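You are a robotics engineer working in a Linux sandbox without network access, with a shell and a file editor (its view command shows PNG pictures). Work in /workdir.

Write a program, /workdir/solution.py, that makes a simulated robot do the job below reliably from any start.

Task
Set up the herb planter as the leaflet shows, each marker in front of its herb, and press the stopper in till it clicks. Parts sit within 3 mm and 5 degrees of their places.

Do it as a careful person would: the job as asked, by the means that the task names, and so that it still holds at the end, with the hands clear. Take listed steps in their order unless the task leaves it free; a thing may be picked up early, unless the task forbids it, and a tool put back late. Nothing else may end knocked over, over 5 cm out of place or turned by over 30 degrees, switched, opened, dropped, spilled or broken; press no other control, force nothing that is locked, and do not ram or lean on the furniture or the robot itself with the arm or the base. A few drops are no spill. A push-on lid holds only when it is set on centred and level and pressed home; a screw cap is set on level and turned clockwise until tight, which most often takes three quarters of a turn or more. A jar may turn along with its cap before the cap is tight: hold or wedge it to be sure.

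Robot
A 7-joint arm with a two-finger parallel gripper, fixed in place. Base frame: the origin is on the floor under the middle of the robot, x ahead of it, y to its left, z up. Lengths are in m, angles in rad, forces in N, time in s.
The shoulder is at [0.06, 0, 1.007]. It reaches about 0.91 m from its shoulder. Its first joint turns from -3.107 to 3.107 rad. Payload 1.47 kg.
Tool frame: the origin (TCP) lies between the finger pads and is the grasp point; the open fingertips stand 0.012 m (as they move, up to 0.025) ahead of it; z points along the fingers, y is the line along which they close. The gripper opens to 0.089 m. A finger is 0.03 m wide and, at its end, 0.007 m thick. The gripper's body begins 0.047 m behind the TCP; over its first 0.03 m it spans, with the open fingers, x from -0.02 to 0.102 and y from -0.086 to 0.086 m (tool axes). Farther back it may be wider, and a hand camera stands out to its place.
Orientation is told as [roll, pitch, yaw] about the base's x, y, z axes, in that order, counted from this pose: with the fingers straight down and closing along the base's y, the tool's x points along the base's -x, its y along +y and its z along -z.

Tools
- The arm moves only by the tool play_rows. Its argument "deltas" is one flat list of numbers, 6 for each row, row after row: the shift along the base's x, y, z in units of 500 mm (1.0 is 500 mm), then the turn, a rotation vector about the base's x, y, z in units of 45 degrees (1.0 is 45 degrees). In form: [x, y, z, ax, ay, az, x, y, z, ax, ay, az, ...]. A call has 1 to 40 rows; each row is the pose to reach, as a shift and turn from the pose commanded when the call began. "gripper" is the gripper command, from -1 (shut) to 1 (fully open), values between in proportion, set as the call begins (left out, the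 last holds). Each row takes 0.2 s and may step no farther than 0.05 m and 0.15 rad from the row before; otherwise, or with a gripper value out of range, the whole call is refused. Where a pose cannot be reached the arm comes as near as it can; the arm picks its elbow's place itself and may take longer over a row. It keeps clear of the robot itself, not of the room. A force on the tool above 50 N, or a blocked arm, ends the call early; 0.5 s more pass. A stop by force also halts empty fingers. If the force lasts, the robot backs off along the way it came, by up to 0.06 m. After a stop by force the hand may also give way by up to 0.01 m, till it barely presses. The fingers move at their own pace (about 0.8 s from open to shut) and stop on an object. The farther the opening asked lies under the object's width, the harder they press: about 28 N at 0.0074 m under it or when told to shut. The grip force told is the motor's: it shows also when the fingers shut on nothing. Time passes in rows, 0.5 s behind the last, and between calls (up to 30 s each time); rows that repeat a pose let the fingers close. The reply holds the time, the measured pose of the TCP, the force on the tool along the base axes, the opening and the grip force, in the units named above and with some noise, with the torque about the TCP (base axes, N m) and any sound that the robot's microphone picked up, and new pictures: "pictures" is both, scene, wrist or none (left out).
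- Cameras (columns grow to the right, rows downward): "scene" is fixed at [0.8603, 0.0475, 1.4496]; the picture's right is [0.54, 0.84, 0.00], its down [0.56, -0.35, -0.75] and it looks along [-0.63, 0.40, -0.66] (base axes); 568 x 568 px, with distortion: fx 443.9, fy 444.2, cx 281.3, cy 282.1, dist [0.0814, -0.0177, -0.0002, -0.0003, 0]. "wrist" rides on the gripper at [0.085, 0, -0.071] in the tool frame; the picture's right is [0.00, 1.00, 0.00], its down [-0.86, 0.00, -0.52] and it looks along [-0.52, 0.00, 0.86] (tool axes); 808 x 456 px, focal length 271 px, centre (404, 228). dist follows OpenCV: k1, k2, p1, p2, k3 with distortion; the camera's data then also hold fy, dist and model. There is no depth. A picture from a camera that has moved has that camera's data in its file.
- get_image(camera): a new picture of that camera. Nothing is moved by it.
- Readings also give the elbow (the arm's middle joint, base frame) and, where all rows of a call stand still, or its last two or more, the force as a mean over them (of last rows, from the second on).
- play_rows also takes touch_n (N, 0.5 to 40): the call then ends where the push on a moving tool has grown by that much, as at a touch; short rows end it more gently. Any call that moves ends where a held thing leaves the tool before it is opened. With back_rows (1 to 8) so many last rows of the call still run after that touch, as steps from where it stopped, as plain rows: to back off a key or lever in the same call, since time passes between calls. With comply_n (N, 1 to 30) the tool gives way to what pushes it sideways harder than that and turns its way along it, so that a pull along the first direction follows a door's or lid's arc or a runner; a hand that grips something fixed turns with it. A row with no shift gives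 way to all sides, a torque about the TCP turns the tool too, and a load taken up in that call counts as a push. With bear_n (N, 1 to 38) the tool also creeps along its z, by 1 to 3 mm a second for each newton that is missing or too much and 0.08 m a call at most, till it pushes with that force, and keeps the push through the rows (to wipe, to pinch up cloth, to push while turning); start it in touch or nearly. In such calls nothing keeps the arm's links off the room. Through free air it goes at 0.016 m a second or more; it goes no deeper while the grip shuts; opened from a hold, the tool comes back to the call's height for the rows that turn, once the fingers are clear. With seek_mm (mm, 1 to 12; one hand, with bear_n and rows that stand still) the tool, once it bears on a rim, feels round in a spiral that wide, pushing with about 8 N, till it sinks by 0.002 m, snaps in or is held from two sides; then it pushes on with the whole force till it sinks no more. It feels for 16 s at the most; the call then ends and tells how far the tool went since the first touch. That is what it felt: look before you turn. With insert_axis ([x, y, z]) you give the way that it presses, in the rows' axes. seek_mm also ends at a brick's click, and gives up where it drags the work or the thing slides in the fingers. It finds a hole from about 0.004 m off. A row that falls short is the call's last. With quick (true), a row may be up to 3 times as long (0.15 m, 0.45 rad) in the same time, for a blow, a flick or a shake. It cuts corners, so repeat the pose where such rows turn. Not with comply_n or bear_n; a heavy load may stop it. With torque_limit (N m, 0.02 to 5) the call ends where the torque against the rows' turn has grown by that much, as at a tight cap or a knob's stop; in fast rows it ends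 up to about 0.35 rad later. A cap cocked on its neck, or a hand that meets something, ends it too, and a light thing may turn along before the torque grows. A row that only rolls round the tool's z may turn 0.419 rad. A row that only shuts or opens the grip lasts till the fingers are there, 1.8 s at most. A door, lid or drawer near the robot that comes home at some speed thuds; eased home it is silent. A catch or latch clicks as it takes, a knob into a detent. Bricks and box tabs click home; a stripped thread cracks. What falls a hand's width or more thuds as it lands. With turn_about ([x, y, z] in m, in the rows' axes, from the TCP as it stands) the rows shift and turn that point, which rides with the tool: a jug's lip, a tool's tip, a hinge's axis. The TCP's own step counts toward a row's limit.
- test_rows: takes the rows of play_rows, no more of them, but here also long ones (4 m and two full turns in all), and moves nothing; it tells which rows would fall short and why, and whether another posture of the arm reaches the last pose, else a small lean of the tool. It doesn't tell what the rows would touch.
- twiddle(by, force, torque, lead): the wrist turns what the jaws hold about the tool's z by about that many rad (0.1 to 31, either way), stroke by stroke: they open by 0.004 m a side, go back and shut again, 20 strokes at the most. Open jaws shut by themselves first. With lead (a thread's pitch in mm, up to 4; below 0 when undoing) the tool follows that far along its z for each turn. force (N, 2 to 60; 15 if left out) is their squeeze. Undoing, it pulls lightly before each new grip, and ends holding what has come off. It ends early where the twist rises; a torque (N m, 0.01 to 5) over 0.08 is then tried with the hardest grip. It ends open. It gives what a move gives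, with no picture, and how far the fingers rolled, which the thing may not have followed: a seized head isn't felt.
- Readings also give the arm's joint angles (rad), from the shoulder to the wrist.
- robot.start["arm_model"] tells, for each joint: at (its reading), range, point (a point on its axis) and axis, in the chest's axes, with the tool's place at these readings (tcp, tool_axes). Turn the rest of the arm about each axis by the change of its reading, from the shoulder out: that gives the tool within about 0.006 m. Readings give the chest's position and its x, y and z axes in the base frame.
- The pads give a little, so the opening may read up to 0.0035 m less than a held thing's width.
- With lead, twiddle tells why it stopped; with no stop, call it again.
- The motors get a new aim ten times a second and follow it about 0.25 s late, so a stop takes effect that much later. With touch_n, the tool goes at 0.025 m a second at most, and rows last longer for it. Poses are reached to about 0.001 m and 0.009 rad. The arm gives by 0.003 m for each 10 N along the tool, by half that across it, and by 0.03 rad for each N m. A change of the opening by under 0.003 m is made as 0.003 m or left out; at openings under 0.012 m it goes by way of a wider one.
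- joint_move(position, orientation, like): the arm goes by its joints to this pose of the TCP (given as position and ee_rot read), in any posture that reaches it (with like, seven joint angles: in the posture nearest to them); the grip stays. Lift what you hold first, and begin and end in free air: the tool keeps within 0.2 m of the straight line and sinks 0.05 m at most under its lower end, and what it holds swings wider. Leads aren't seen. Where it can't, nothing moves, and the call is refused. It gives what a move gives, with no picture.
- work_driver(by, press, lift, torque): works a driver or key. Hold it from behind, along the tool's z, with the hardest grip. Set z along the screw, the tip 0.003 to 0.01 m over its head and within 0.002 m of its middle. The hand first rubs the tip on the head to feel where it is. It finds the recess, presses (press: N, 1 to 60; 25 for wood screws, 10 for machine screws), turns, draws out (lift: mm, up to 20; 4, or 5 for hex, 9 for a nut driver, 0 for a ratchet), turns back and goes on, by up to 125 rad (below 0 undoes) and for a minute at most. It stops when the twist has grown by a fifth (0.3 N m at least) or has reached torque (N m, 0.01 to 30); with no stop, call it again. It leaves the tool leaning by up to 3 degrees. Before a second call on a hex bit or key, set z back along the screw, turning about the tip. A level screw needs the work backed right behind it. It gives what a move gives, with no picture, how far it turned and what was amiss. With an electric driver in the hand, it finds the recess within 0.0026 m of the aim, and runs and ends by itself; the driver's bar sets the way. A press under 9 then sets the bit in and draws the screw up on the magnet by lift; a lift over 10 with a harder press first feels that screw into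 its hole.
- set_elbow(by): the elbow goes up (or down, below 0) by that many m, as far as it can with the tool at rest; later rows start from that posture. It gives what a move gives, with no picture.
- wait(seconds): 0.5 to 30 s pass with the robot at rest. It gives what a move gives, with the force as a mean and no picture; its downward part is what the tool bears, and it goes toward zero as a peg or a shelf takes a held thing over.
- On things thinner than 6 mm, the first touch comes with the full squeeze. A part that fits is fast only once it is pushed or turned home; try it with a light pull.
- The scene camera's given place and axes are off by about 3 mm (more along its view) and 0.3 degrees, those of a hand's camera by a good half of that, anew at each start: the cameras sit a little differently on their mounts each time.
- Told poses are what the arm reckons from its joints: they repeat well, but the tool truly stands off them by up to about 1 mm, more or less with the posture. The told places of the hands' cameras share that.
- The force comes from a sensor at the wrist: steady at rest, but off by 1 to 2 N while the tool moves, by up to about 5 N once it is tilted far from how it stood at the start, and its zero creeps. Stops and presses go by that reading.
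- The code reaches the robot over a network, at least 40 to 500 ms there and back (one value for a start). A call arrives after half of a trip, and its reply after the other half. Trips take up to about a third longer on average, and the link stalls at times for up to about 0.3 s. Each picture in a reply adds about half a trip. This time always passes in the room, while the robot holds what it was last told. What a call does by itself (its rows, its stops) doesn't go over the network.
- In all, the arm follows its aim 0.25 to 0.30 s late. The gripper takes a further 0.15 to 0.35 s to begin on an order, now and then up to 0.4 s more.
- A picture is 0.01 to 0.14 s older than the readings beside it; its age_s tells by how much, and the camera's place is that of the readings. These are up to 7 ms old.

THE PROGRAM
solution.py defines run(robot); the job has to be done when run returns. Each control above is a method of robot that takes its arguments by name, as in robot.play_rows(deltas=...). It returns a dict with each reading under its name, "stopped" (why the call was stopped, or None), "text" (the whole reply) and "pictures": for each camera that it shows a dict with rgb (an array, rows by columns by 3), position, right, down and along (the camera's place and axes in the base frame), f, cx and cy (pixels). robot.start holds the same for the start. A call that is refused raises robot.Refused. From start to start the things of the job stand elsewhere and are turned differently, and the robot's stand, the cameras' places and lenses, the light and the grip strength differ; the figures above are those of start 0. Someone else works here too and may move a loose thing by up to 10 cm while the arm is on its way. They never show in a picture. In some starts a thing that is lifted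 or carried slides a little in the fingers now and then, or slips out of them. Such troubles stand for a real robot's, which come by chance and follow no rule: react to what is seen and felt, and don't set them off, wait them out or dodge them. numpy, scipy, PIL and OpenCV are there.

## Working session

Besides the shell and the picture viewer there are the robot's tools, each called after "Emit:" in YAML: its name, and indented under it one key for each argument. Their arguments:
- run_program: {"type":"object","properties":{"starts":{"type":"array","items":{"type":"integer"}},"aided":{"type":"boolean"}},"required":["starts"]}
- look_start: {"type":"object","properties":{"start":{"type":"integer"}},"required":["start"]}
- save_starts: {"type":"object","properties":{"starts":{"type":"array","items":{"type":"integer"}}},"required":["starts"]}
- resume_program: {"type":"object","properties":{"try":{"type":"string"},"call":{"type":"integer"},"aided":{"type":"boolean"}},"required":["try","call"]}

Start 0 reads:
time: 0.0
position: [0.3909, 0.248, 1.0552]
ee_rot: [0.0, 0.0, 0.0]
force: [0.0, 0.0, 0.0]
ft_torque: [0.0, 0.0, 0.0]
gripper_width: 0.0888
grasp_force: 0.0
joint angles: [0.759, -0.225, -0.103, 2.025, -0.024, 1.34, -2.477]
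elbow: [0.0528, -0.0141, 1.304]
chest position: [0.0, -0.0, 1.0068]
chest axes: [[1.0, 0.0, 0.0], [0.0, 1.0, 0.0], [0.0, 0.0, 1.0]]
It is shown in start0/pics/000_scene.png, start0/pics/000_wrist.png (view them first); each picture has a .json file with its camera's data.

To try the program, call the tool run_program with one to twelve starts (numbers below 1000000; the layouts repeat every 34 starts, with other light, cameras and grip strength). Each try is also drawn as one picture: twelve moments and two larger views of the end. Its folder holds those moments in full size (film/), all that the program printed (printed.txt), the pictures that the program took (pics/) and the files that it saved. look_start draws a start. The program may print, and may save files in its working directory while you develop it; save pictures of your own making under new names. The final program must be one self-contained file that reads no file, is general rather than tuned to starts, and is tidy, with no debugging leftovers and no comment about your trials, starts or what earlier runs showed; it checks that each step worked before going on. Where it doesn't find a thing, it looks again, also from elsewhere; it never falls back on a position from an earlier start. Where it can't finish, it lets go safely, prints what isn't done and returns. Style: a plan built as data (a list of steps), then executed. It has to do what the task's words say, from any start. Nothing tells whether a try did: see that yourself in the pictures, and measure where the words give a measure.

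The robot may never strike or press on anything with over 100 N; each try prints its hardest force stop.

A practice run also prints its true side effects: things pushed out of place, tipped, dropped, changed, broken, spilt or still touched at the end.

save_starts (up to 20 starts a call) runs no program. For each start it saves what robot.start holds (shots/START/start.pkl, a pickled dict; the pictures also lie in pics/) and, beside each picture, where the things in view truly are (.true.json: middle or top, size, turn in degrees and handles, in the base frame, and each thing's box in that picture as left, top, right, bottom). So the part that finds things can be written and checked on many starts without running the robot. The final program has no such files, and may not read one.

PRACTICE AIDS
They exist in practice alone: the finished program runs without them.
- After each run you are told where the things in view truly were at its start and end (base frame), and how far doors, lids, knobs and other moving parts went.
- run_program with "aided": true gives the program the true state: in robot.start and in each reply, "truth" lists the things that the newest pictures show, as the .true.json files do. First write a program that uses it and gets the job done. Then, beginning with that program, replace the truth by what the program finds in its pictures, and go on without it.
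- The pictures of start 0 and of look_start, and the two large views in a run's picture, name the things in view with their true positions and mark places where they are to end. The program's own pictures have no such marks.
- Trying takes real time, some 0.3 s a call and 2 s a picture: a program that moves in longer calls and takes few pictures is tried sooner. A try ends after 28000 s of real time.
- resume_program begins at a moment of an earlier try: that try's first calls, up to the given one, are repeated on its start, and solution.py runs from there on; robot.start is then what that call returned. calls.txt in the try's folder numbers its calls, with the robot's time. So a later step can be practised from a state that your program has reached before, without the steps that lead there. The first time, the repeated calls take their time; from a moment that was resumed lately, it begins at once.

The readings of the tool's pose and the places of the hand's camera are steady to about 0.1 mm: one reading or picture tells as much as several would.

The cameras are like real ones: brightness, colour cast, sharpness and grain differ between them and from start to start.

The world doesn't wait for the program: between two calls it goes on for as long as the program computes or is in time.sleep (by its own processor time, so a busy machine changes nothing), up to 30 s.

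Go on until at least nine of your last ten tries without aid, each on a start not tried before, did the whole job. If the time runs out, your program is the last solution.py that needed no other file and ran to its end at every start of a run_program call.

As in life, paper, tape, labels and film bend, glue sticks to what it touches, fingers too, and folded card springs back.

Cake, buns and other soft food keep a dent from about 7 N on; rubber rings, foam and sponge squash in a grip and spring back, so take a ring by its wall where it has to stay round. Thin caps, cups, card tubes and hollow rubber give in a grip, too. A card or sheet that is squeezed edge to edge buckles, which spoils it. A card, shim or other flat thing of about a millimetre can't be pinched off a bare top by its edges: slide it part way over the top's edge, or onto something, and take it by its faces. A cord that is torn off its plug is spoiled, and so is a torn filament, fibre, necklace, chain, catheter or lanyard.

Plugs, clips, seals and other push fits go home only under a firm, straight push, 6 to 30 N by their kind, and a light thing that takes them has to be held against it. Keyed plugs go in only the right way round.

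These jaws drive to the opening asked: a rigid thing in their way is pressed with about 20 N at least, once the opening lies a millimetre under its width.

```bash
cd /workdir; ls -laR . | head -50; cat start0/pics/*.json; nproc; free -g; python3 -c "import cv2, scipy, numpy; print(cv2.__version__, scipy.__version__, numpy.__version__)"
```

```text
.:
total 16
drwxr-xr-x  4 agent agent 4096 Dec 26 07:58 .
drwxr-xr-x 22 root  root  4096 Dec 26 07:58 ..
drwxr-xr-x  2 agent agent 4096 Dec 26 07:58 pics
drwxr-xr-x  3 agent agent 4096 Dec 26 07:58 start0

./pics:
total 8
drwxr-xr-x 2 agent agent 4096 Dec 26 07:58 .
drwxr-xr-x 4 agent agent 4096 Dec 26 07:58 ..

./start0:
total 12
drwxr-xr-x 3 agent agent 4096 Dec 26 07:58 .
drwxr-xr-x 4 agent agent 4096 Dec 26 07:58 ..
drwxr-xr-x 2 agent agent 4096 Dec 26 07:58 pics

./start0/pics:
total 836
drwxr-xr-x 2 agent agent   4096 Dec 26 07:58 .
drwxr-xr-x 3 agent agent   4096 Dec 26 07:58 ..
-rw-r--r-- 1 agent agent    274 Jan  1  1970 000_scene.json
-rw-r--r-- 1 agent agent 446449 Jan  1  1970 000_scene.png
-rw-r--r-- 1 agent agent    195 Jan  1  1970 000_wrist.json
-rw-r--r-- 1 agent agent 391873 Jan  1  1970 000_wrist.png
{"position": [0.8603, 0.0475, 1.4496], "right": [0.5354, 0.8446, 0.0], "down": [0.56, -0.3549, -0.7487], "along": [-0.6323, 0.4008, -0.663], "f": 443.9, "cx": 281.3, "cy": 282.1, "fy": 444.2, "dist": [0.0814, -0.0177, -0.0002, -0.0003, 0], "model": "radial", "age_s": 0.023}{"position": [0.3052, 0.2471, 1.125], "right": [-0.0007, 1.0, -0.0001], "down": [0.8562, 0.0006, 0.5166], "along": [0.5166, 0.0003, -0.8562], "f": 270.9, "cx": 404.0, "cy": 228.0, "age_s": 0.037}2
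               total        used        free      shared  buff/cache   available
Mem:               3           0           3           0           0           3
Swap:              0           0           0
4.12.0 1.16.1 2.3.5
```

View /workdir/start0/pics/000_scene.png

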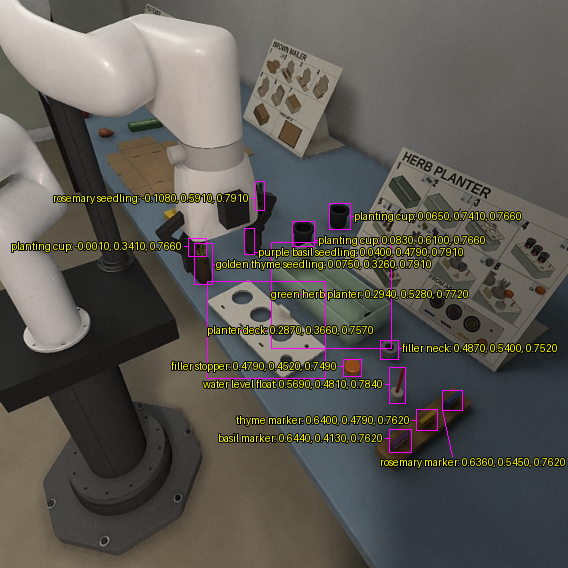

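View /workdir/start0/pics/000_wrist.png

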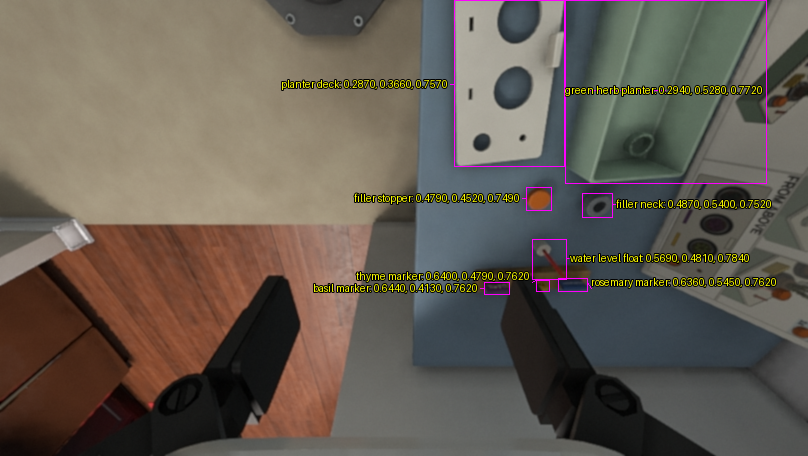

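Emit:
save_starts:
  starts: [0,1,2,3,4,5,6,7,8,9,10,11,12,13,14,15,16,17,18,19]

```text
shots/0: start.pkl, pics/000_scene.true.json, pics/000_wrist.true.json
shots/1: start.pkl, pics/000_scene.true.json, pics/000_wrist.true.json
shots/2: start.pkl, pics/000_scene.true.json, pics/000_wrist.true.json
shots/3: start.pkl, pics/000_scene.true.json, pics/000_wrist.true.json
shots/4: start.pkl, pics/000_scene.true.json, pics/000_wrist.true.json
shots/5: start.pkl, pics/000_scene.true.json, pics/000_wrist.true.json
shots/6: start.pkl, pics/000_scene.true.json, pics/000_wrist.true.json
shots/7: start.pkl, pics/000_scene.true.json, pics/000_wrist.true.json
shots/8: start.pkl, pics/000_scene.true.json, pics/000_wrist.true.json
shots/9: start.pkl, pics/000_scene.true.json, pics/000_wrist.true.json
shots/10: start.pkl, pics/000_scene.true.json, pics/000_wrist.true.json
shots/11: start.pkl, pics/000_scene.true.json, pics/000_wrist.true.json
shots/12: start.pkl, pics/000_scene.true.json, pics/000_wrist.true.json
shots/13: start.pkl, pics/000_scene.true.json, pics/000_wrist.true.json
shots/14: start.pkl, pics/000_scene.true.json, pics/000_wrist.true.json
shots/15: start.pkl, pics/000_scene.true.json, pics/000_wrist.true.json
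shots/16: start.pkl, pics/000_scene.true.json, pics/000_wrist.true.json
shots/17: start.pkl, pics/000_scene.true.json, pics/000_wrist.true.json
shots/18: start.pkl, pics/000_scene.true.json, pics/000_wrist.true.json
shots/19: start.pkl, pics/000_scene.true.json, pics/000_wrist.true.json
```

```bash
cd /workdir; ls -R shots/0; cat shots/0/pics/000_scene.true.json; echo; python3 -c "
import pickle
s=pickle.load(open('shots/0/start.pkl','rb'))
for k,v in s.items():
    if k!='pictures': print(k, v)
for k,v in s['pictures'].items():
    print(k,{a:(b if a!='rgb' else b.shape) for a,b in v.items()})
"
```

```text
shots/0:
pics
start.pkl

shots/0/pics:
000_scene.json
000_scene.png
000_scene.true.json
000_wrist.json
000_wrist.png
000_wrist.true.json
{"time_s": 0.0, "things": [{"name": "green herb planter", "centre": [0.294, 0.528, 0.772], "size": [0.27, 0.115, 0.065], "yaw": 5.0, "tilt": 0, "foot_top_z": [0.74, 0.805], "box": [271, 242, 391, 348]}, {"name": "water level float", "centre": [0.569, 0.481, 0.784], "size": [0.022, 0.022, 0.089], "yaw": -30.0, "tilt": 0, "foot_top_z": [0.74, 0.829], "box": [389, 367, 405, 403]}, {"name": "planter deck", "centre": [0.287, 0.366, 0.757], "size": [0.27, 0.115, 0.034], "yaw": 7.0, "tilt": 0, "foot_top_z": [0.74, 0.774], "box": [207, 281, 325, 378]}, {"name": "planting cup", "centre": [-0.001, 0.341, 0.766], "size": [0.056, 0.053, 0.052], "yaw": -147.0, "tilt": 0, "foot_top_z": [0.74, 0.792], "box": [188, 238, 206, 256]}, {"name": "rosemary seedling", "centre": [-0.108, 0.591, 0.791], "size": [0.036, 0.036, 0.102], "yaw": -26.0, "tilt": 0, "foot_top_z": [0.74, 0.842], "box": [255, 181, 264, 210]}, {"name": "rosemary marker", "centre": [0.636, 0.545, 0.762], "size": [0.04, 0.007, 0.036], "yaw": 93.0, "tilt": 0, "foot_top_z": [0.744, 0.78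], "box": [442, 390, 462, 410]}, {"name": "planting cup", "centre": [0.065, 0.741, 0.766], "size": [0.056, 0.053, 0.052], "yaw": 93.0, "tilt": 0, "foot_top_z": [0.74, 0.792], "box": [329, 203, 350, 229]}, {"name": "purple basil seedling", "centre": [0.04, 0.479, 0.791], "size": [0.036, 0.036, 0.102], "yaw": -168.0, "tilt": 0, "foot_top_z": [0.74, 0.842], "box": [244, 228, 254, 254]}, {"name": "basil marker", "centre": [0.644, 0.413, 0.762], "size": [0.04, 0.007, 0.036], "yaw": 93.0, "tilt": 0, "foot_top_z": [0.744, 0.78], "box": [389, 429, 411, 452]}, {"name": "planting cup", "centre": [0.083, 0.61, 0.766], "size": [0.056, 0.053, 0.052], "yaw": -148.0, "tilt": 0, "foot_top_z": [0.74, 0.792], "box": [292, 221, 314, 246]}, {"name": "golden thyme seedling", "centre": [0.075, 0.326, 0.791], "size": [0.036, 0.036, 0.102], "yaw": -90.0, "tilt": 0, "foot_top_z": [0.74, 0.842], "box": [194, 243, 212, 284]}, {"name": "thyme marker", "centre": [0.64, 0.479, 0.762], "size": [0.04, 0.007, 0.036], "yaw": 93.0, "tilt": 0, "foot_top_z": [0.744, 0.78], "box": [416, 409, 437, 430]}, {"name": "filler neck", "centre": [0.487, 0.54, 0.752], "size": [0.034, 0.032, 0.025], "yaw": -158.0, "tilt": 0, "foot_top_z": [0.74, 0.765], "box": [380, 340, 398, 359]}, {"name": "filler stopper", "centre": [0.479, 0.452, 0.749], "size": [0.032, 0.032, 0.019], "yaw": -28.0, "tilt": 0, "foot_top_z": [0.74, 0.759], "box": [343, 359, 361, 376]}]}
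stopped None
text time: 0.0
position: [0.3909, 0.248, 1.0552]
ee_rot: [0.0, 0.0, 0.0]
force: [0.0, 0.0, 0.0]
ft_torque: [0.0, 0.0, 0.0]
gripper_width: 0.0888
grasp_force: 0.0
joint angles: [0.759, -0.225, -0.103, 2.025, -0.024, 1.34, -2.477]
elbow: [0.0528, -0.0141, 1.304]
chest position: [0.0, -0.0, 1.0068]
chest axes: [[1.0, 0.0, 0.0], [0.0, 1.0, 0.0], [0.0, 0.0, 1.0]]
time 0.0
position [0.3909, 0.248, 1.0552]
ee_rot [0.0, 0.0, 0.0]
force [0.0, 0.0, 0.0]
ft_torque [0.0, 0.0, 0.0]
gripper_width 0.0888
grasp_force 0.0
joint angles [0.759, -0.225, -0.103, 2.025, -0.024, 1.34, -2.477]
elbow [0.0528, -0.0141, 1.304]
chest position [0.0, -0.0, 1.0068]
chest axes [[1.0, 0.0, 0.0], [0.0, 1.0, 0.0], [0.0, 0.0, 1.0]]
arm_model {'at': [0.75957, -0.22515, -0.10315, 2.02406, -0.02374, 1.34111, -2.47732], 'range': [[-3.05433, 3.05433], [-2.02458, 2.05949], [-3.05433, 3.05433], [-0.05236, 3.15905], [-3.05433, 3.05433], [-1.65806, 3.10669], [-3.05433, 3.05433]], 'point': [[0.06, 0.0, 0.0], [0.06, 0.0, 0.0], [0.0126, -0.045, 0.2856], [0.0532, -0.0139, 0.2973], [0.3308, 0.2012, 0.2948], [0.3308, 0.2012, 0.2948], [0.3907, 0.248, 0.1979]], 'axis': [[0.0, 0.0, 1.0], [-0.6886, 0.7252, 0.0], [-0.1618, -0.1537, 0.9748], [-0.6122, 0.7904, 0.023], [0.7667, 0.6004, -0.2273], [-0.6166, 0.7873, -0.0002], [0.0003, 0.0, -1.0]], 'slides': [False, False, False, False, False, False, False], 'tcp': [0.3907, 0.248, 0.0481], 'tool_axes': [[-1.0, -0.0002, -0.0003], [-0.0002, 1.0, 0.0], [0.0003, 0.0, -1.0]]}
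scene {'position': array([0.8603, 0.0475, 1.4496]), 'right': array([0.5354, 0.8446, 0.    ]), 'down': array([ 0.56  , -0.3549, -0.7487]), 'along': array([-0.6323,  0.4008, -0.663 ]), 'f': 443.9, 'cx': 281.3, 'cy': 282.1, 'fy': 444.2, 'dist': array([ 0.0814, -0.0177, -0.0002, -0.0003,  0.    ]), 'model': 'radial', 'age_s': 0.023, 'rgb': (568, 568, 3)}
wrist {'position': array([0.3052, 0.2471, 1.125 ]), 'right': array([-7.e-04,  1.e+00, -1.e-04]), 'down': array([8.562e-01, 6.000e-04, 5.166e-01]), 'along': array([ 5.166e-01,  3.000e-04, -8.562e-01]), 'f': 270.9, 'cx': 404.0, 'cy': 228.0, 'age_s': 0.037, 'rgb': (456, 808, 3)}
```

Emit:
save_starts:
  starts: [20,21,22,23,24,25,26,27,28,29,30,31,32,33]

```text
shots/20: start.pkl, pics/000_scene.true.json, pics/000_wrist.true.json
shots/21: start.pkl, pics/000_scene.true.json, pics/000_wrist.true.json
shots/22: start.pkl, pics/000_scene.true.json, pics/000_wrist.true.json
shots/23: start.pkl, pics/000_scene.true.json, pics/000_wrist.true.json
shots/24: start.pkl, pics/000_scene.true.json, pics/000_wrist.true.json
shots/25: start.pkl, pics/000_scene.true.json, pics/000_wrist.true.json
shots/26: start.pkl, pics/000_scene.true.json, pics/000_wrist.true.json
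shots/27: start.pkl, pics/000_scene.true.json, pics/000_wrist.true.json
shots/28: start.pkl, pics/000_scene.true.json, pics/000_wrist.true.json
shots/29: start.pkl, pics/000_scene.true.json, pics/000_wrist.true.json
shots/30: start.pkl, pics/000_scene.true.json, pics/000_wrist.true.json
shots/31: start.pkl, pics/000_scene.true.json, pics/000_wrist.true.json
shots/32: start.pkl, pics/000_scene.true.json, pics/000_wrist.true.json
shots/33: start.pkl, pics/000_scene.true.json, pics/000_wrist.true.json
```

```bash
cd /workdir; mkdir -p tmp; python3 -c "
import cv2, numpy as np
for g in range(4):
    ims=[cv2.imread(f'shots/{i}/pics/000_scene.png') for i in range(g*9,min(34,g*9+9))]
    print([i.shape for i in ims])
    ims=[cv2.resize(i,(568,568)) for i in ims]
    while len(ims)<9: ims.append(ims[0]*0)
    cv2.imwrite(f'tmp/m{g}.png',np.vstack([np.hstack(ims[r*3:r*3+3]) for r in range(3)]))
"
```

```text
[(568, 568, 3), (568, 568, 3), (568, 568, 3), (568, 568, 3), (568, 568, 3), (568, 568, 3), (568, 568, 3), (568, 568, 3), (568, 568, 3)]
[(568, 568, 3), (568, 568, 3), (568, 568, 3), (568, 568, 3), (568, 568, 3), (568, 568, 3), (568, 568, 3), (568, 568, 3), (568, 568, 3)]
[(568, 568, 3), (568, 568, 3), (568, 568, 3), (568, 568, 3), (568, 568, 3), (568, 568, 3), (568, 568, 3), (568, 568, 3), (568, 568, 3)]
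[(568, 568, 3), (568, 568, 3), (568, 568, 3), (568, 568, 3), (568, 568, 3), (568, 568, 3), (568, 568, 3)]
```

View /workdir/tmp/m0.png

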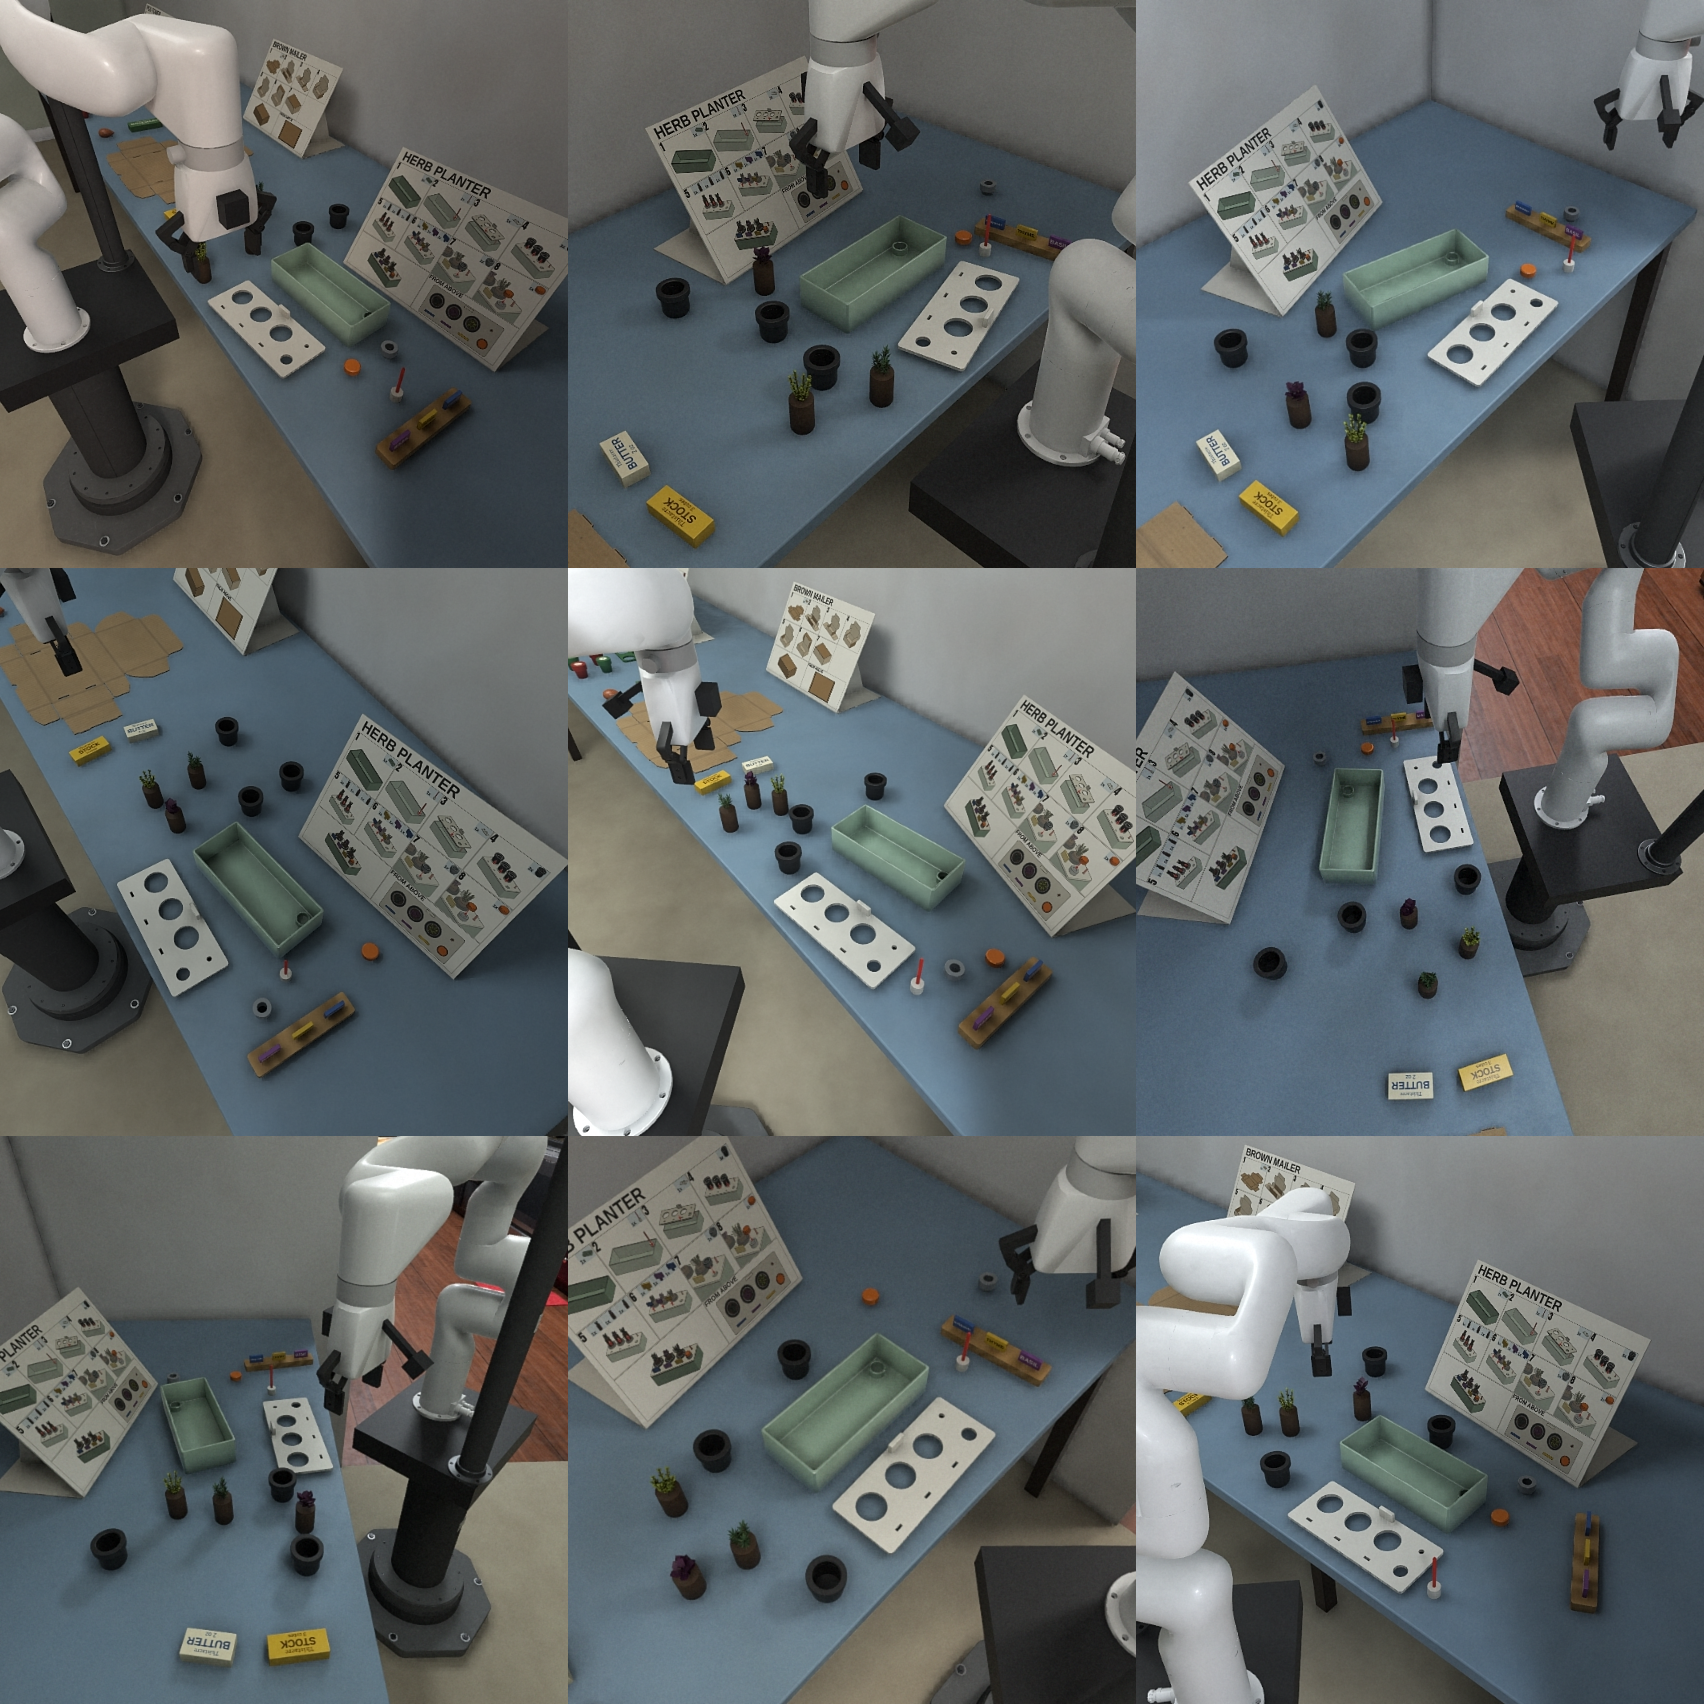

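```bash
cd /workdir; cat > tmp/lay.py <<'E'
import json,pickle,numpy as np
for i in range(34):
    s=pickle.load(open(f'shots/{i}/start.pkl','rb'))
    T={}
    th=json.load(open(f'shots/{i}/pics/000_scene.true.json'))['things']
    th2=json.load(open(f'shots/{i}/pics/000_wrist.true.json'))['things']
    for t in th2:
        if not any(t['name']==u['name'] and t['centre']==u['centre'] for u in th): th.append(t)
    print(i,'tcp',s['position'],s['ee_rot'],'sh',s['chest position'][2],'cam',s['pictures']['scene']['position'],'n',len(th), 'J',np.round(s['joint angles'],1))
    print('    ', ' '.join('%s(%.2f,%.2f,%d)'%(t['name'].split()[-1][:4] if 'seed' not in t['name'] and 'mark' not in t['name'] else t['name'].split()[-2][:3]+t['name'].split()[-1][0],t['centre'][0],t['centre'][1],t['yaw']) for t in th), 'z',th[0]['foot_top_z'][0])
E
python3 tmp/lay.py
```

```text
0 tcp [0.3909, 0.248, 1.0552] [0.0, 0.0, 0.0] sh 1.0068 cam [0.8603 0.0475 1.4496] n 14 J [ 0.8 -0.2 -0.1  2.  -0.   1.3 -2.5]
     plan(0.29,0.53,5) floa(0.57,0.48,-30) deck(0.29,0.37,7) cup(-0.00,0.34,-147) ross(-0.11,0.59,-26) rosm(0.64,0.55,93) cup(0.07,0.74,93) bass(0.04,0.48,-168) basm(0.64,0.41,93) cup(0.08,0.61,-148) thys(0.07,0.33,-90) thym(0.64,0.48,93) neck(0.49,0.54,-158) stop(0.48,0.45,-28) z 0.74
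1 tcp [0.3643, 0.1283, 1.1015] [0.0, 0.0, 0.002] sh 1.007 cam [-0.217   0.741   1.5644] n 14 J [ 1.2 -0.6 -0.6  2.1 -0.3  1.6 -2.4]
     plan(0.48,-0.08,-90) floa(0.40,-0.29,-71) deck(0.32,-0.12,104) cup(0.69,0.21,-62) ross(0.29,0.13,-107) rosm(0.42,-0.36,8) cup(0.38,0.16,-22) bass(0.62,0.07,-7) basm(0.29,-0.38,8) cup(0.52,0.14,-54) thys(0.34,0.25,11) thym(0.36,-0.37,8) neck(0.52,-0.49,104) stop(0.45,-0.30,43) z 0.74
2 tcp [0.4394, 0.0987, 1.0808] [0.0, 0.0, 0.0] sh 1.007 cam [-0.584   0.5181  1.6767] n 15 J [ 1.5 -0.6 -0.9  2.  -0.5  1.6 -2.4]
     plan(0.46,0.47,-60) floa(0.51,0.15,-23) deck(0.34,0.33,-42) cup(0.29,0.80,-36) ross(0.35,0.64,-114) rosm(0.69,0.22,45) cup(0.15,0.57,-141) bass(0.15,0.68,36) basm(0.60,0.13,45) cup(0.28,0.57,127) thys(0.06,0.58,-3) thym(0.65,0.17,45) neck(0.68,0.11,-144) stop(0.50,0.24,40) marh(0.65,0.17,-45) z 0.74
3 tcp [0.3583, 0.0452, 1.0914] [-0.002, 0.0, 0.002] sh 1.0071 cam [ 0.267  -0.7809  1.6522] n 16 J [ 1.3 -0.9 -0.7  2.2 -0.5  1.7 -2.4]
     plan(0.47,-0.38,-83) floa(0.43,-0.55,-122) deck(0.30,-0.34,-92) cup(0.58,-0.19,93) ross(0.51,-0.06,68) rosm(0.46,-0.66,-1) cup(0.69,-0.18,128) bass(0.41,-0.14,-134) basm(0.33,-0.65,-1) cup(0.64,0.02,-20) thys(0.40,-0.06,-147) thym(0.40,-0.65,-1) neck(0.36,-0.58,-140) stop(0.59,-0.60,-75) cart(0.34,0.16,5) port(0.47,0.15,-10) z 0.74
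4 tcp [0.094, 0.3788, 1.0583] [0.0, 0.0, 0.002] sh 1.0069 cam [ 0.3987 -0.2392  1.4646] n 14 J [ 1.5 -0.3  0.   2.1  0.   1.4 -1.7]
     plan(0.42,0.50,-37) floa(0.47,0.20,-40) deck(0.33,0.32,-39) cup(0.20,0.47,23) ross(0.04,0.58,149) rosm(0.66,0.24,46) cup(0.37,0.74,14) bass(0.07,0.67,-137) basm(0.57,0.15,46) cup(0.21,0.60,141) thys(0.14,0.66,32) thym(0.62,0.20,46) neck(0.53,0.24,-98) stop(0.61,0.27,-56) z 0.74
5 tcp [0.3784, 0.0454, 1.1003] [0.0, -0.001, 0.0] sh 1.0069 cam [0.5141 0.5365 1.6305] n 14 J [ 1.4 -0.9 -0.7  2.1 -0.6  1.7 -2.4]
     plan(0.55,-0.03,-103) floa(0.41,-0.27,-106) deck(0.35,-0.07,-90) cup(0.33,0.16,-145) ross(0.46,0.35,-69) rosm(0.46,-0.34,-1) cup(0.58,0.19,-60) bass(0.47,0.21,-159) basm(0.32,-0.34,-1) cup(0.74,0.26,-127) thys(0.36,0.30,-90) thym(0.39,-0.34,-1) neck(0.61,-0.25,-13) stop(0.49,-0.27,-96) z 0.74
6 tcp [0.0143, 0.4742, 1.0421] [0.0, 0.002, 0.0] sh 1.007 cam [-0.3019  0.9748  1.4271] n 16 J [ 1.7 -0.   0.   1.8  0.   1.3 -1.5]
     plan(0.43,0.48,-26) floa(0.41,0.24,-75) deck(0.25,0.34,-37) cup(0.14,0.50,133) ross(0.18,0.61,-89) rosm(0.54,0.17,55) cup(-0.00,0.59,-126) bass(0.06,0.53,2) basm(0.46,0.07,55) cup(0.25,0.81,-86) thys(0.26,0.67,112) thym(0.50,0.12,55) neck(0.64,0.39,42) stop(0.53,0.26,-72) cart(-0.09,0.71,50) port(0.01,0.80,35) z 0.74
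7 tcp [0.3448, 0.155, 1.0736] [-0.002, 0.0, 0.002] sh 1.0069 cam [-0.2115  0.4111  1.6211] n 15 J [ 1.1 -0.6 -0.4  2.2 -0.2  1.5 -2.4]
     plan(0.39,0.41,-43) floa(0.49,0.21,-23) deck(0.28,0.30,-42) cup(0.10,0.44,-74) ross(0.15,0.55,-52) rosm(0.57,0.20,52) cup(0.31,0.61,48) bass(0.11,0.62,129) basm(0.49,0.10,52) cup(0.49,0.49,87) thys(0.23,0.67,152) thym(0.53,0.15,52) neck(0.69,0.14,135) stop(0.66,0.36,-7) marh(0.53,0.15,-38) z 0.74
8 tcp [0.2184, 0.4845, 1.0081] [0.0, 0.0, 0.0] sh 1.007 cam [ 0.2931 -0.6012  1.7285] n 14 J [ 1.2  0.1  0.   1.8 -0.   1.2 -1.9]
     plan(0.37,0.43,-46) floa(0.38,0.17,-33) deck(0.27,0.30,-45) cup(0.31,0.80,114) ross(0.06,0.61,37) rosm(0.66,0.27,73) cup(0.11,0.46,89) bass(0.28,0.64,28) basm(0.62,0.15,73) cup(0.43,0.54,-40) thys(0.13,0.60,54) thym(0.64,0.21,73) neck(0.58,0.39,159) stop(0.52,0.32,-49) z 0.74
9 tcp [0.2939, 0.3424, 1.0454] [0.0, 0.0, 0.0] sh 1.007 cam [-0.4399  0.3023  1.3978] n 15 J [ 1.  -0.2  0.   2.   0.   1.3 -2.2]
     plan(0.43,0.50,-27) floa(0.45,0.30,-39) deck(0.28,0.39,-38) cup(0.30,0.68,15) ross(0.13,0.65,-151) rosm(0.62,0.26,41) cup(0.02,0.68,160) bass(0.09,0.60,-161) basm(0.52,0.17,41) cup(0.19,0.76,43) thys(0.17,0.57,126) thym(0.57,0.21,41) neck(0.62,0.17,-112) stop(0.51,0.30,-46) marh(0.57,0.21,-49) z 0.74
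10 tcp [0.4693, -0.2549, 1.0074] [-0.002, 0.0, 0.002] sh 1.0071 cam [0.0256 0.555  1.4646] n 15 J [-0.5  0.  -0.1  1.9  0.   1.2  2.6]
     plan(0.57,-0.06,-80) floa(0.39,-0.21,-61) deck(0.39,-0.03,-102) cup(0.42,0.30,150) ross(0.40,0.22,167) rosm(0.60,-0.37,-1) cup(0.66,0.16,73) bass(0.59,0.29,117) basm(0.47,-0.37,-1) cup(0.51,0.36,172) thys(0.49,0.22,94) thym(0.54,-0.37,-1) neck(0.70,-0.17,-178) stop(0.68,-0.26,-70) marh(0.54,-0.37,-91) z 0.74
11 tcp [0.1926, 0.3483, 1.0022] [0.0, -0.002, 0.0] sh 1.007 cam [ 0.2606 -0.4353  1.4155] n 14 J [ 1.1 -0.3  0.1  2.3  0.   1.2 -2. ]
     plan(0.44,0.45,-37) floa(0.41,0.14,-28) deck(0.31,0.32,146) cup(0.08,0.41,-131) ross(0.11,0.71,60) rosm(0.59,0.17,26) cup(0.08,0.59,-23) bass(0.16,0.66,66) basm(0.47,0.11,26) cup(0.22,0.57,-91) thys(0.15,0.51,122) thym(0.53,0.14,26) neck(0.60,0.31,-1) stop(0.64,0.36,-41) z 0.74
12 tcp [0.119, 0.5185, 1.0984] [0.0, 0.0, 0.0] sh 1.007 cam [ 0.4458 -0.1294  1.6292] n 14 J [ 1.5  0.2  0.   1.5 -0.   1.5 -1.7]
     plan(0.45,0.48,-43) floa(0.49,0.23,-75) deck(0.34,0.38,135) cup(0.16,0.58,143) ross(0.06,0.57,-109) rosm(0.77,0.34,62) cup(0.20,0.70,-93) bass(0.26,0.55,-19) basm(0.70,0.22,62) cup(0.45,0.68,128) thys(0.29,0.66,95) thym(0.73,0.28,62) neck(0.52,0.16,-14) stop(0.62,0.38,-171) z 0.74
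13 tcp [0.5125, -0.0102, 1.0721] [0.0, 0.0, 0.0] sh 1.0069 cam [0.3959 1.2832 1.6036] n 16 J [ 1.6 -0.6 -1.2  1.8 -0.5  1.5 -2.7]
     plan(0.59,0.11,-97) floa(0.45,-0.07,-129) deck(0.42,0.11,-97) cup(0.41,0.50,119) ross(0.42,0.34,140) rosm(0.52,-0.17,0) cup(0.71,0.48,105) bass(0.60,0.33,-100) basm(0.39,-0.17,0) cup(0.50,0.30,18) thys(0.52,0.43,-158) thym(0.46,-0.17,0) neck(0.63,-0.30,-5) stop(0.53,-0.11,35) marh(0.46,-0.17,-90) leaf(0.88,0.02,-103) z 0.74
14 tcp [-0.0204, 0.3649, 1.0585] [0.0, 0.0, 0.002] sh 1.007 cam [-0.7243  0.3759  1.5878] n 15 J [ 1.8 -0.4  0.   2.1  0.   1.4 -1.4]
     plan(0.44,0.36,-47) floa(0.43,0.09,-17) deck(0.31,0.26,-47) cup(0.06,0.59,-90) ross(0.20,0.43,-136) rosm(0.63,0.17,35) cup(0.14,0.37,126) bass(0.44,0.55,118) basm(0.52,0.09,35) cup(0.17,0.66,132) thys(0.33,0.52,0) thym(0.57,0.13,35) neck(0.64,0.00,122) stop(0.50,0.16,-28) cart(-0.05,0.67,50) z 0.74
15 tcp [-0.0206, 0.4508, 1.0646] [-0.002, -0.004, 0.002] sh 1.0069 cam [ 0.346  -0.2709  1.5952] n 15 J [ 1.7 -0.1  0.   1.8 -0.   1.4 -1.4]
     plan(0.35,0.45,-46) floa(0.43,0.28,-67) deck(0.26,0.32,-46) cup(0.13,0.49,-133) ross(0.08,0.43,13) rosm(0.60,0.22,20) cup(0.21,0.63,-51) bass(0.38,0.62,-114) basm(0.47,0.18,20) cup(0.04,0.53,-80) thys(0.00,0.62,145) thym(0.53,0.20,20) neck(0.68,0.21,-82) stop(0.51,0.42,-81) cart(-0.12,0.74,50) z 0.74
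16 tcp [0.2415, -0.3667, 1.0089] [0.002, 0.0, 0.0] sh 1.007 cam [0.5133 0.368  1.5944] n 15 J [-1.1 -0.2 -0.   2.2 -0.   1.2  2. ]
     plan(0.51,-0.36,41) floa(0.24,-0.37,-129) deck(0.36,-0.24,-124) cup(0.62,0.04,-22) ross(0.75,-0.02,91) rosm(0.22,-0.50,-56) cup(0.69,-0.12,125) bass(0.82,-0.32,-135) basm(0.15,-0.39,-56) cup(0.86,-0.20,-42) thys(0.47,-0.08,168) thym(0.19,-0.45,-56) neck(0.18,-0.60,-73) stop(0.37,-0.51,-149) marh(0.19,-0.45,-146) z 0.74
17 tcp [0.3806, 0.0928, 1.0728] [0.0, 0.0, 0.0] sh 1.0071 cam [0.2918 1.0957 1.8344] n 14 J [ 1.2 -0.7 -0.6  2.2 -0.4  1.5 -2.5]
     plan(0.52,0.14,-97) floa(0.31,-0.08,-65) deck(0.35,0.14,-91) cup(0.36,0.42,9) ross(0.43,0.39,-145) rosm(0.59,-0.26,-23) cup(0.49,0.55,-110) bass(0.63,0.34,-18) basm(0.47,-0.20,-23) cup(0.70,0.45,22) thys(0.33,0.51,67) thym(0.53,-0.23,-23) neck(0.47,-0.11,39) stop(0.65,-0.07,-111) z 0.74
18 tcp [0.4419, -0.1375, 1.0307] [0.0, 0.0, 0.0] sh 1.0071 cam [0.1585 0.6232 1.498 ] n 15 J [-0.8 -0.3  0.4  2.1  0.1  1.3  2.7]
     plan(0.62,0.02,-74) floa(0.40,-0.16,-110) deck(0.42,0.06,-95) cup(0.54,0.25,167) ross(0.44,0.31,0) rosm(0.51,-0.28,-6) cup(0.59,0.38,98) bass(0.71,0.21,48) basm(0.38,-0.27,-6) cup(0.45,0.25,84) thys(0.62,0.27,-150) thym(0.44,-0.27,-6) neck(0.60,-0.36,86) stop(0.46,-0.17,-124) marh(0.44,-0.27,-96) z 0.74
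19 tcp [0.3054, 0.3653, 1.0378] [0.0, 0.0, -0.002] sh 1.0072 cam [ 0.49   -0.2773  1.499 ] n 14 J [ 1.  -0.1  0.   2.   0.   1.3 -2.2]
     plan(0.51,0.46,-51) floa(0.49,0.19,-76) deck(0.36,0.30,-44) cup(0.19,0.51,-145) ross(0.11,0.59,-98) rosm(0.70,0.17,27) cup(0.31,0.75,-127) bass(0.29,0.63,-45) basm(0.58,0.10,27) cup(0.39,0.62,-1) thys(0.31,0.49,-56) thym(0.64,0.14,27) neck(0.68,0.35,54) stop(0.57,0.18,146) z 0.74
20 tcp [0.1642, 0.4643, 1.024] [0.0, 0.0, 0.0] sh 1.0068 cam [ 0.3575 -0.3167  1.4043] n 15 J [ 1.3 -0.   0.   1.9  0.   1.3 -1.8]
     plan(0.46,0.45,-48) floa(0.45,0.21,-57) deck(0.30,0.34,-45) cup(0.10,0.58,38) ross(0.34,0.67,-80) rosm(0.57,0.22,65) cup(0.20,0.61,67) bass(0.08,0.68,-119) basm(0.51,0.10,65) cup(0.24,0.78,-172) thys(0.16,0.52,-98) thym(0.54,0.16,65) neck(0.50,0.26,-166) stop(0.59,0.32,-38) cart(-0.05,0.74,50) z 0.74
21 tcp [0.3134, 0.3764, 1.088] [0.0, -0.002, 0.002] sh 1.007 cam [ 0.5207 -0.357   1.5174] n 14 J [ 1.  -0.1  0.   1.8  0.   1.4 -2.2]
     plan(0.47,0.36,-45) floa(0.55,0.13,-45) deck(0.32,0.27,-50) cup(0.14,0.40,104) ross(0.20,0.63,37) rosm(0.71,0.14,33) cup(0.42,0.66,-96) bass(0.28,0.47,36) basm(0.60,0.06,33) cup(0.57,0.41,115) thys(0.08,0.54,128) thym(0.66,0.10,33) neck(0.46,0.14,-24) stop(0.64,0.23,27) z 0.74
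22 tcp [0.4011, 0.3524, 1.0321] [0.0, 0.0, 0.0] sh 1.0072 cam [-0.3751  0.4026  1.5552] n 15 J [ 0.8  0.   0.   1.8  0.   1.3 -2.3]
     plan(0.33,0.50,-42) floa(0.38,0.22,-81) deck(0.23,0.37,137) cup(0.06,0.52,1) ross(-0.03,0.62,179) rosm(0.64,0.38,33) cup(0.15,0.61,24) bass(0.21,0.78,121) basm(0.53,0.31,33) cup(0.21,0.68,52) thys(-0.00,0.71,153) thym(0.58,0.35,33) neck(0.48,0.10,140) stop(0.53,0.41,-50) marh(0.58,0.35,-57) z 0.74
23 tcp [0.1349, 0.3531, 0.9935] [0.0, 0.001, 0.0] sh 1.0071 cam [ 6.0000e-04 -4.7890e-01  1.3556e+00] n 14 J [ 1.4 -0.4 -0.   2.3 -0.   1.2 -1.8]
     plan(0.58,0.10,-89) floa(0.33,-0.12,-55) deck(0.41,0.10,-97) cup(0.42,0.53,-148) ross(0.44,0.40,-15) rosm(0.57,-0.20,15) cup(0.57,0.51,65) bass(0.62,0.36,130) basm(0.44,-0.23,15) cup(0.53,0.34,-148) thys(0.35,0.34,-130) thym(0.51,-0.21,15) neck(0.42,-0.10,-9) stop(0.55,-0.11,173) z 0.74
24 tcp [0.436, 0.138, 1.0194] [0.002, 0.002, -0.005] sh 1.007 cam [-0.3105  0.2619  1.5036] n 15 J [ 1.6 -0.6 -1.   2.1 -0.5  1.4 -2.3]
     plan(0.54,0.29,-45) floa(0.66,0.06,-68) deck(0.41,0.22,-44) cup(0.24,0.60,112) ross(0.24,0.35,-134) rosm(0.75,0.05,60) cup(0.49,0.51,-161) bass(0.34,0.52,-170) basm(0.68,-0.06,60) cup(0.17,0.39,-61) thys(0.40,0.44,-92) thym(0.72,-0.00,60) neck(0.73,0.17,-64) stop(0.71,0.31,-8) marh(0.72,-0.00,-30) z 0.74
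25 tcp [0.4429, 0.0281, 1.0309] [-0.007, -0.003, 0.004] sh 1.0071 cam [-0.0662  0.7326  1.4209] n 15 J [ 1.4 -0.8 -1.   2.1 -0.6  1.5 -2.5]
     plan(0.62,0.18,-120) floa(0.51,-0.01,-93) deck(0.41,0.15,-86) cup(0.67,0.55,153) ross(0.57,0.36,4) rosm(0.62,-0.12,29) cup(0.47,0.61,110) bass(0.39,0.35,119) basm(0.51,-0.18,29) cup(0.47,0.39,-159) thys(0.50,0.49,-27) thym(0.56,-0.15,29) neck(0.42,-0.12,164) stop(0.68,-0.00,-83) marh(0.56,-0.15,-61) z 0.74
26 tcp [0.4541, -0.0914, 1.0462] [0.0, -0.002, 0.002] sh 1.0071 cam [-0.5421  1.1996  1.7854] n 16 J [-1.7 -0.8  1.1  2.   0.7  1.6  2.3]
     plan(0.52,0.09,-90) floa(0.26,-0.03,-66) deck(0.38,0.12,-94) cup(0.33,0.40,157) ross(0.61,0.45,-158) rosm(0.46,-0.15,0) cup(0.43,0.48,-77) bass(0.46,0.36,-104) basm(0.33,-0.15,0) cup(0.61,0.33,57) thys(0.35,0.49,55) thym(0.39,-0.15,0) neck(0.58,-0.23,-77) stop(0.37,-0.05,-88) marh(0.39,-0.15,-90) leaf(0.77,0.04,-74) z 0.74
27 tcp [0.3808, 0.0949, 1.0823] [0.0, -0.002, 0.001] sh 1.0069 cam [-0.0647  0.6191  1.4294] n 14 J [ 1.2 -0.7 -0.6  2.2 -0.4  1.5 -2.5]
     plan(0.53,0.01,-110) floa(0.28,-0.18,-65) deck(0.32,-0.01,-96) cup(0.69,0.30,106) ross(0.41,0.27,-125) rosm(0.43,-0.25,20) cup(0.37,0.20,0) bass(0.48,0.22,-137) basm(0.31,-0.30,20) cup(0.29,0.26,-77) thys(0.49,0.42,-3) thym(0.37,-0.28,20) neck(0.68,-0.12,51) stop(0.53,-0.23,-71) z 0.74
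28 tcp [0.4103, 0.3417, 1.0654] [-0.002, 0.0, 0.0] sh 1.0071 cam [-0.409   0.5235  1.4153] n 15 J [ 0.7  0.   0.   1.7 -0.   1.4 -2.4]
     plan(0.46,0.47,-40) floa(0.48,0.22,-54) deck(0.34,0.33,-56) cup(0.21,0.66,-112) ross(0.31,0.59,-58) rosm(0.71,0.33,32) cup(0.12,0.57,-141) bass(0.32,0.76,-48) basm(0.60,0.26,32) cup(0.07,0.63,38) thys(0.18,0.50,21) thym(0.66,0.30,32) neck(0.51,0.17,19) stop(0.63,0.40,61) marh(0.66,0.30,-58) z 0.74
29 tcp [0.2184, 0.2834, 1.0844] [0.0, 0.002, 0.002] sh 1.007 cam [-0.2088 -0.4797  1.5427] n 15 J [ 1.1 -0.5 -0.   2.2  0.   1.5 -2.1]
     plan(0.50,-0.00,-83) floa(0.28,-0.10,-97) deck(0.34,0.09,-95) cup(0.65,0.29,67) ross(0.38,0.27,130) rosm(0.45,-0.28,10) cup(0.29,0.39,42) bass(0.45,0.30,178) basm(0.32,-0.30,10) cup(0.49,0.20,76) thys(0.29,0.31,-91) thym(0.39,-0.29,10) neck(0.39,-0.37,-101) stop(0.55,-0.22,-83) cart(0.34,0.56,5) z 0.74
30 tcp [0.4278, 0.1947, 1.0212] [-0.002, -0.004, 0.001] sh 1.007 cam [ 0.7594 -0.3301  1.6469] n 14 J [ 1.2 -0.3 -0.6  2.1 -0.2  1.3 -2.5]
     plan(0.67,0.27,135) floa(0.61,-0.04,-67) deck(0.51,0.12,-40) cup(0.31,0.25,78) ross(0.45,0.47,85) rosm(0.81,-0.08,12) cup(0.36,0.58,149) bass(0.37,0.33,-84) basm(0.68,-0.11,12) cup(0.34,0.43,117) thys(0.26,0.30,-52) thym(0.74,-0.10,12) neck(0.68,0.00,1) stop(0.81,0.06,-31) z 0.74
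31 tcp [0.4232, -0.0265, 1.0592] [0.0, 0.0, 0.0] sh 1.0071 cam [0.0824 0.8842 1.4418] n 15 J [ 1.3 -0.9 -0.9  2.1 -0.6  1.6 -2.6]
     plan(0.58,0.17,-90) floa(0.48,-0.04,-77) deck(0.42,0.14,79) cup(0.39,0.47,-70) ross(0.59,0.39,-36) rosm(0.55,-0.10,12) cup(0.71,0.22,-153) bass(0.69,0.12,28) basm(0.42,-0.12,12) cup(0.53,0.56,-43) thys(0.40,0.34,33) thym(0.48,-0.11,12) neck(0.70,-0.11,-114) stop(0.72,-0.02,-61) marh(0.48,-0.11,-78) z 0.74
32 tcp [0.3761, 0.1092, 1.1015] [0.0, 0.0, 0.0] sh 1.0071 cam [0.1755 0.6184 1.4836] n 14 J [ 1.2 -0.6 -0.6  2.1 -0.4  1.6 -2.4]
     plan(0.51,-0.02,-88) floa(0.33,-0.21,-87) deck(0.37,-0.01,-88) cup(0.40,0.26,65) ross(0.53,0.18,-51) rosm(0.53,-0.26,9) cup(0.53,0.29,8) bass(0.39,0.36,-12) basm(0.40,-0.28,9) cup(0.64,0.02,-80) thys(0.61,0.25,126) thym(0.47,-0.27,9) neck(0.65,-0.12,71) stop(0.54,-0.20,-89) z 0.74
33 tcp [0.1854, 0.4921, 1.0429] [0.0, 0.0, 0.0] sh 1.007 cam [-0.191   1.0343  1.4981] n 14 J [ 1.3  0.1  0.   1.7 -0.   1.3 -1.8]
     plan(0.45,0.48,-66) floa(0.51,0.25,-36) deck(0.34,0.34,-42) cup(0.05,0.67,46) ross(0.19,0.58,-156) rosm(0.65,0.26,43) cup(0.10,0.55,61) bass(0.24,0.68,-164) basm(0.56,0.17,43) cup(0.34,0.70,-174) thys(0.15,0.71,70) thym(0.60,0.21,43) neck(0.69,0.18,-10) stop(0.66,0.41,-15) z 0.74
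```

Emit:
look_start:
  start: 7

```text
time: 0.0
position: [0.3448, 0.155, 1.0736]
ee_rot: [-0.002, 0.0, 0.002]
force: [0.0, 0.0, 0.0]
ft_torque: [0.0, 0.0, 0.0]
gripper_width: 0.0888
grasp_force: 0.1
joint angles: [1.093, -0.595, -0.431, 2.215, -0.239, 1.48, -2.391]
elbow: [0.0222, -0.121, 1.2759]
chest position: [0.0001, 0.0002, 1.0069]
chest axes: [[1.0, 0.0, 0.0], [0.0, 1.0, 0.0], [0.0, 0.0, 1.0]]
pictures: runs/003_start7/pics/000_scene.png, runs/003_start7/pics/000_wrist.png
```

```bash
cd /workdir; python3 -c "
import cv2, numpy as np
for g in range(1):
    ims=[cv2.imread(f'shots/{i}/pics/000_wrist.png') for i in range(0,8)]
    cv2.imwrite(f'tmp/w{g}.png',np.vstack([np.hstack(ims[r*2:r*2+2]) for r in range(4)]))
"; grep -h -o '{"name": "[^"]*leaflet[^}]*}' shots/*/pics/*.true.json | head; grep -h -o '{"name": "[^"]*holder[^}]*}' shots/*/pics/*.true.json | head -3;  grep -h -o '"name": "[^"]*"' shots/*/pics/*.true.json | sort | uniq -c
```

```text
{"name": "leaflet", "centre": [0.881, 0.017, 0.873], "size": [0.42, 0.193, 0.265], "yaw": -103.0, "tilt": 0, "foot_top_z": [0.74, 1.005], "box": [-8, 101, 156, 335]}
{"name": "leaflet", "centre": [0.881, 0.017, 0.873], "size": [0.42, 0.193, 0.265], "yaw": -103.0, "tilt": 0, "foot_top_z": [0.74, 1.005], "box": [265, 260, 544, 446]}
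{"name": "leaflet", "centre": [0.766, 0.042, 0.873], "size": [0.42, 0.193, 0.265], "yaw": -74.0, "tilt": 0, "foot_top_z": [0.74, 1.005], "box": [156, 137, 299, 308]}
{"name": "leaflet", "centre": [0.766, 0.042, 0.873], "size": [0.42, 0.193, 0.265], "yaw": -74.0, "tilt": 0, "foot_top_z": [0.74, 1.005], "box": [352, 240, 697, 430]}
{"name": "marker holder", "centre": [0.535, -0.373, 0.749], "size": [0.04, 0.2, 0.018], "yaw": -91.0, "tilt": 0, "foot_top_z": [0.74, 0.758], "box": [399, 183, 505, 245]}
{"name": "marker holder", "centre": [0.535, -0.373, 0.749], "size": [0.04, 0.2, 0.018], "yaw": -91.0, "tilt": 0, "foot_top_z": [0.74, 0.758], "box": [281, 115, 339, 262]}
{"name": "marker holder", "centre": [0.457, -0.166, 0.749], "size": [0.04, 0.2, 0.018], "yaw": -90.0, "tilt": 0, "foot_top_z": [0.74, 0.758], "box": [237, 214, 328, 232]}
     68 "name": "basil marker"
      4 "name": "butter portion"
     68 "name": "filler neck"
     68 "name": "filler stopper"
     68 "name": "golden thyme seedling"
     68 "name": "green herb planter"
      4 "name": "leaflet"
     26 "name": "marker holder"
     68 "name": "planter deck"
    204 "name": "planting cup"
     68 "name": "purple basil seedling"
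     68 "name": "rosemary marker"
     68 "name": "rosemary seedling"
     12 "name": "stock carton"
     68 "name": "thyme marker"
     68 "name": "water level float"
```

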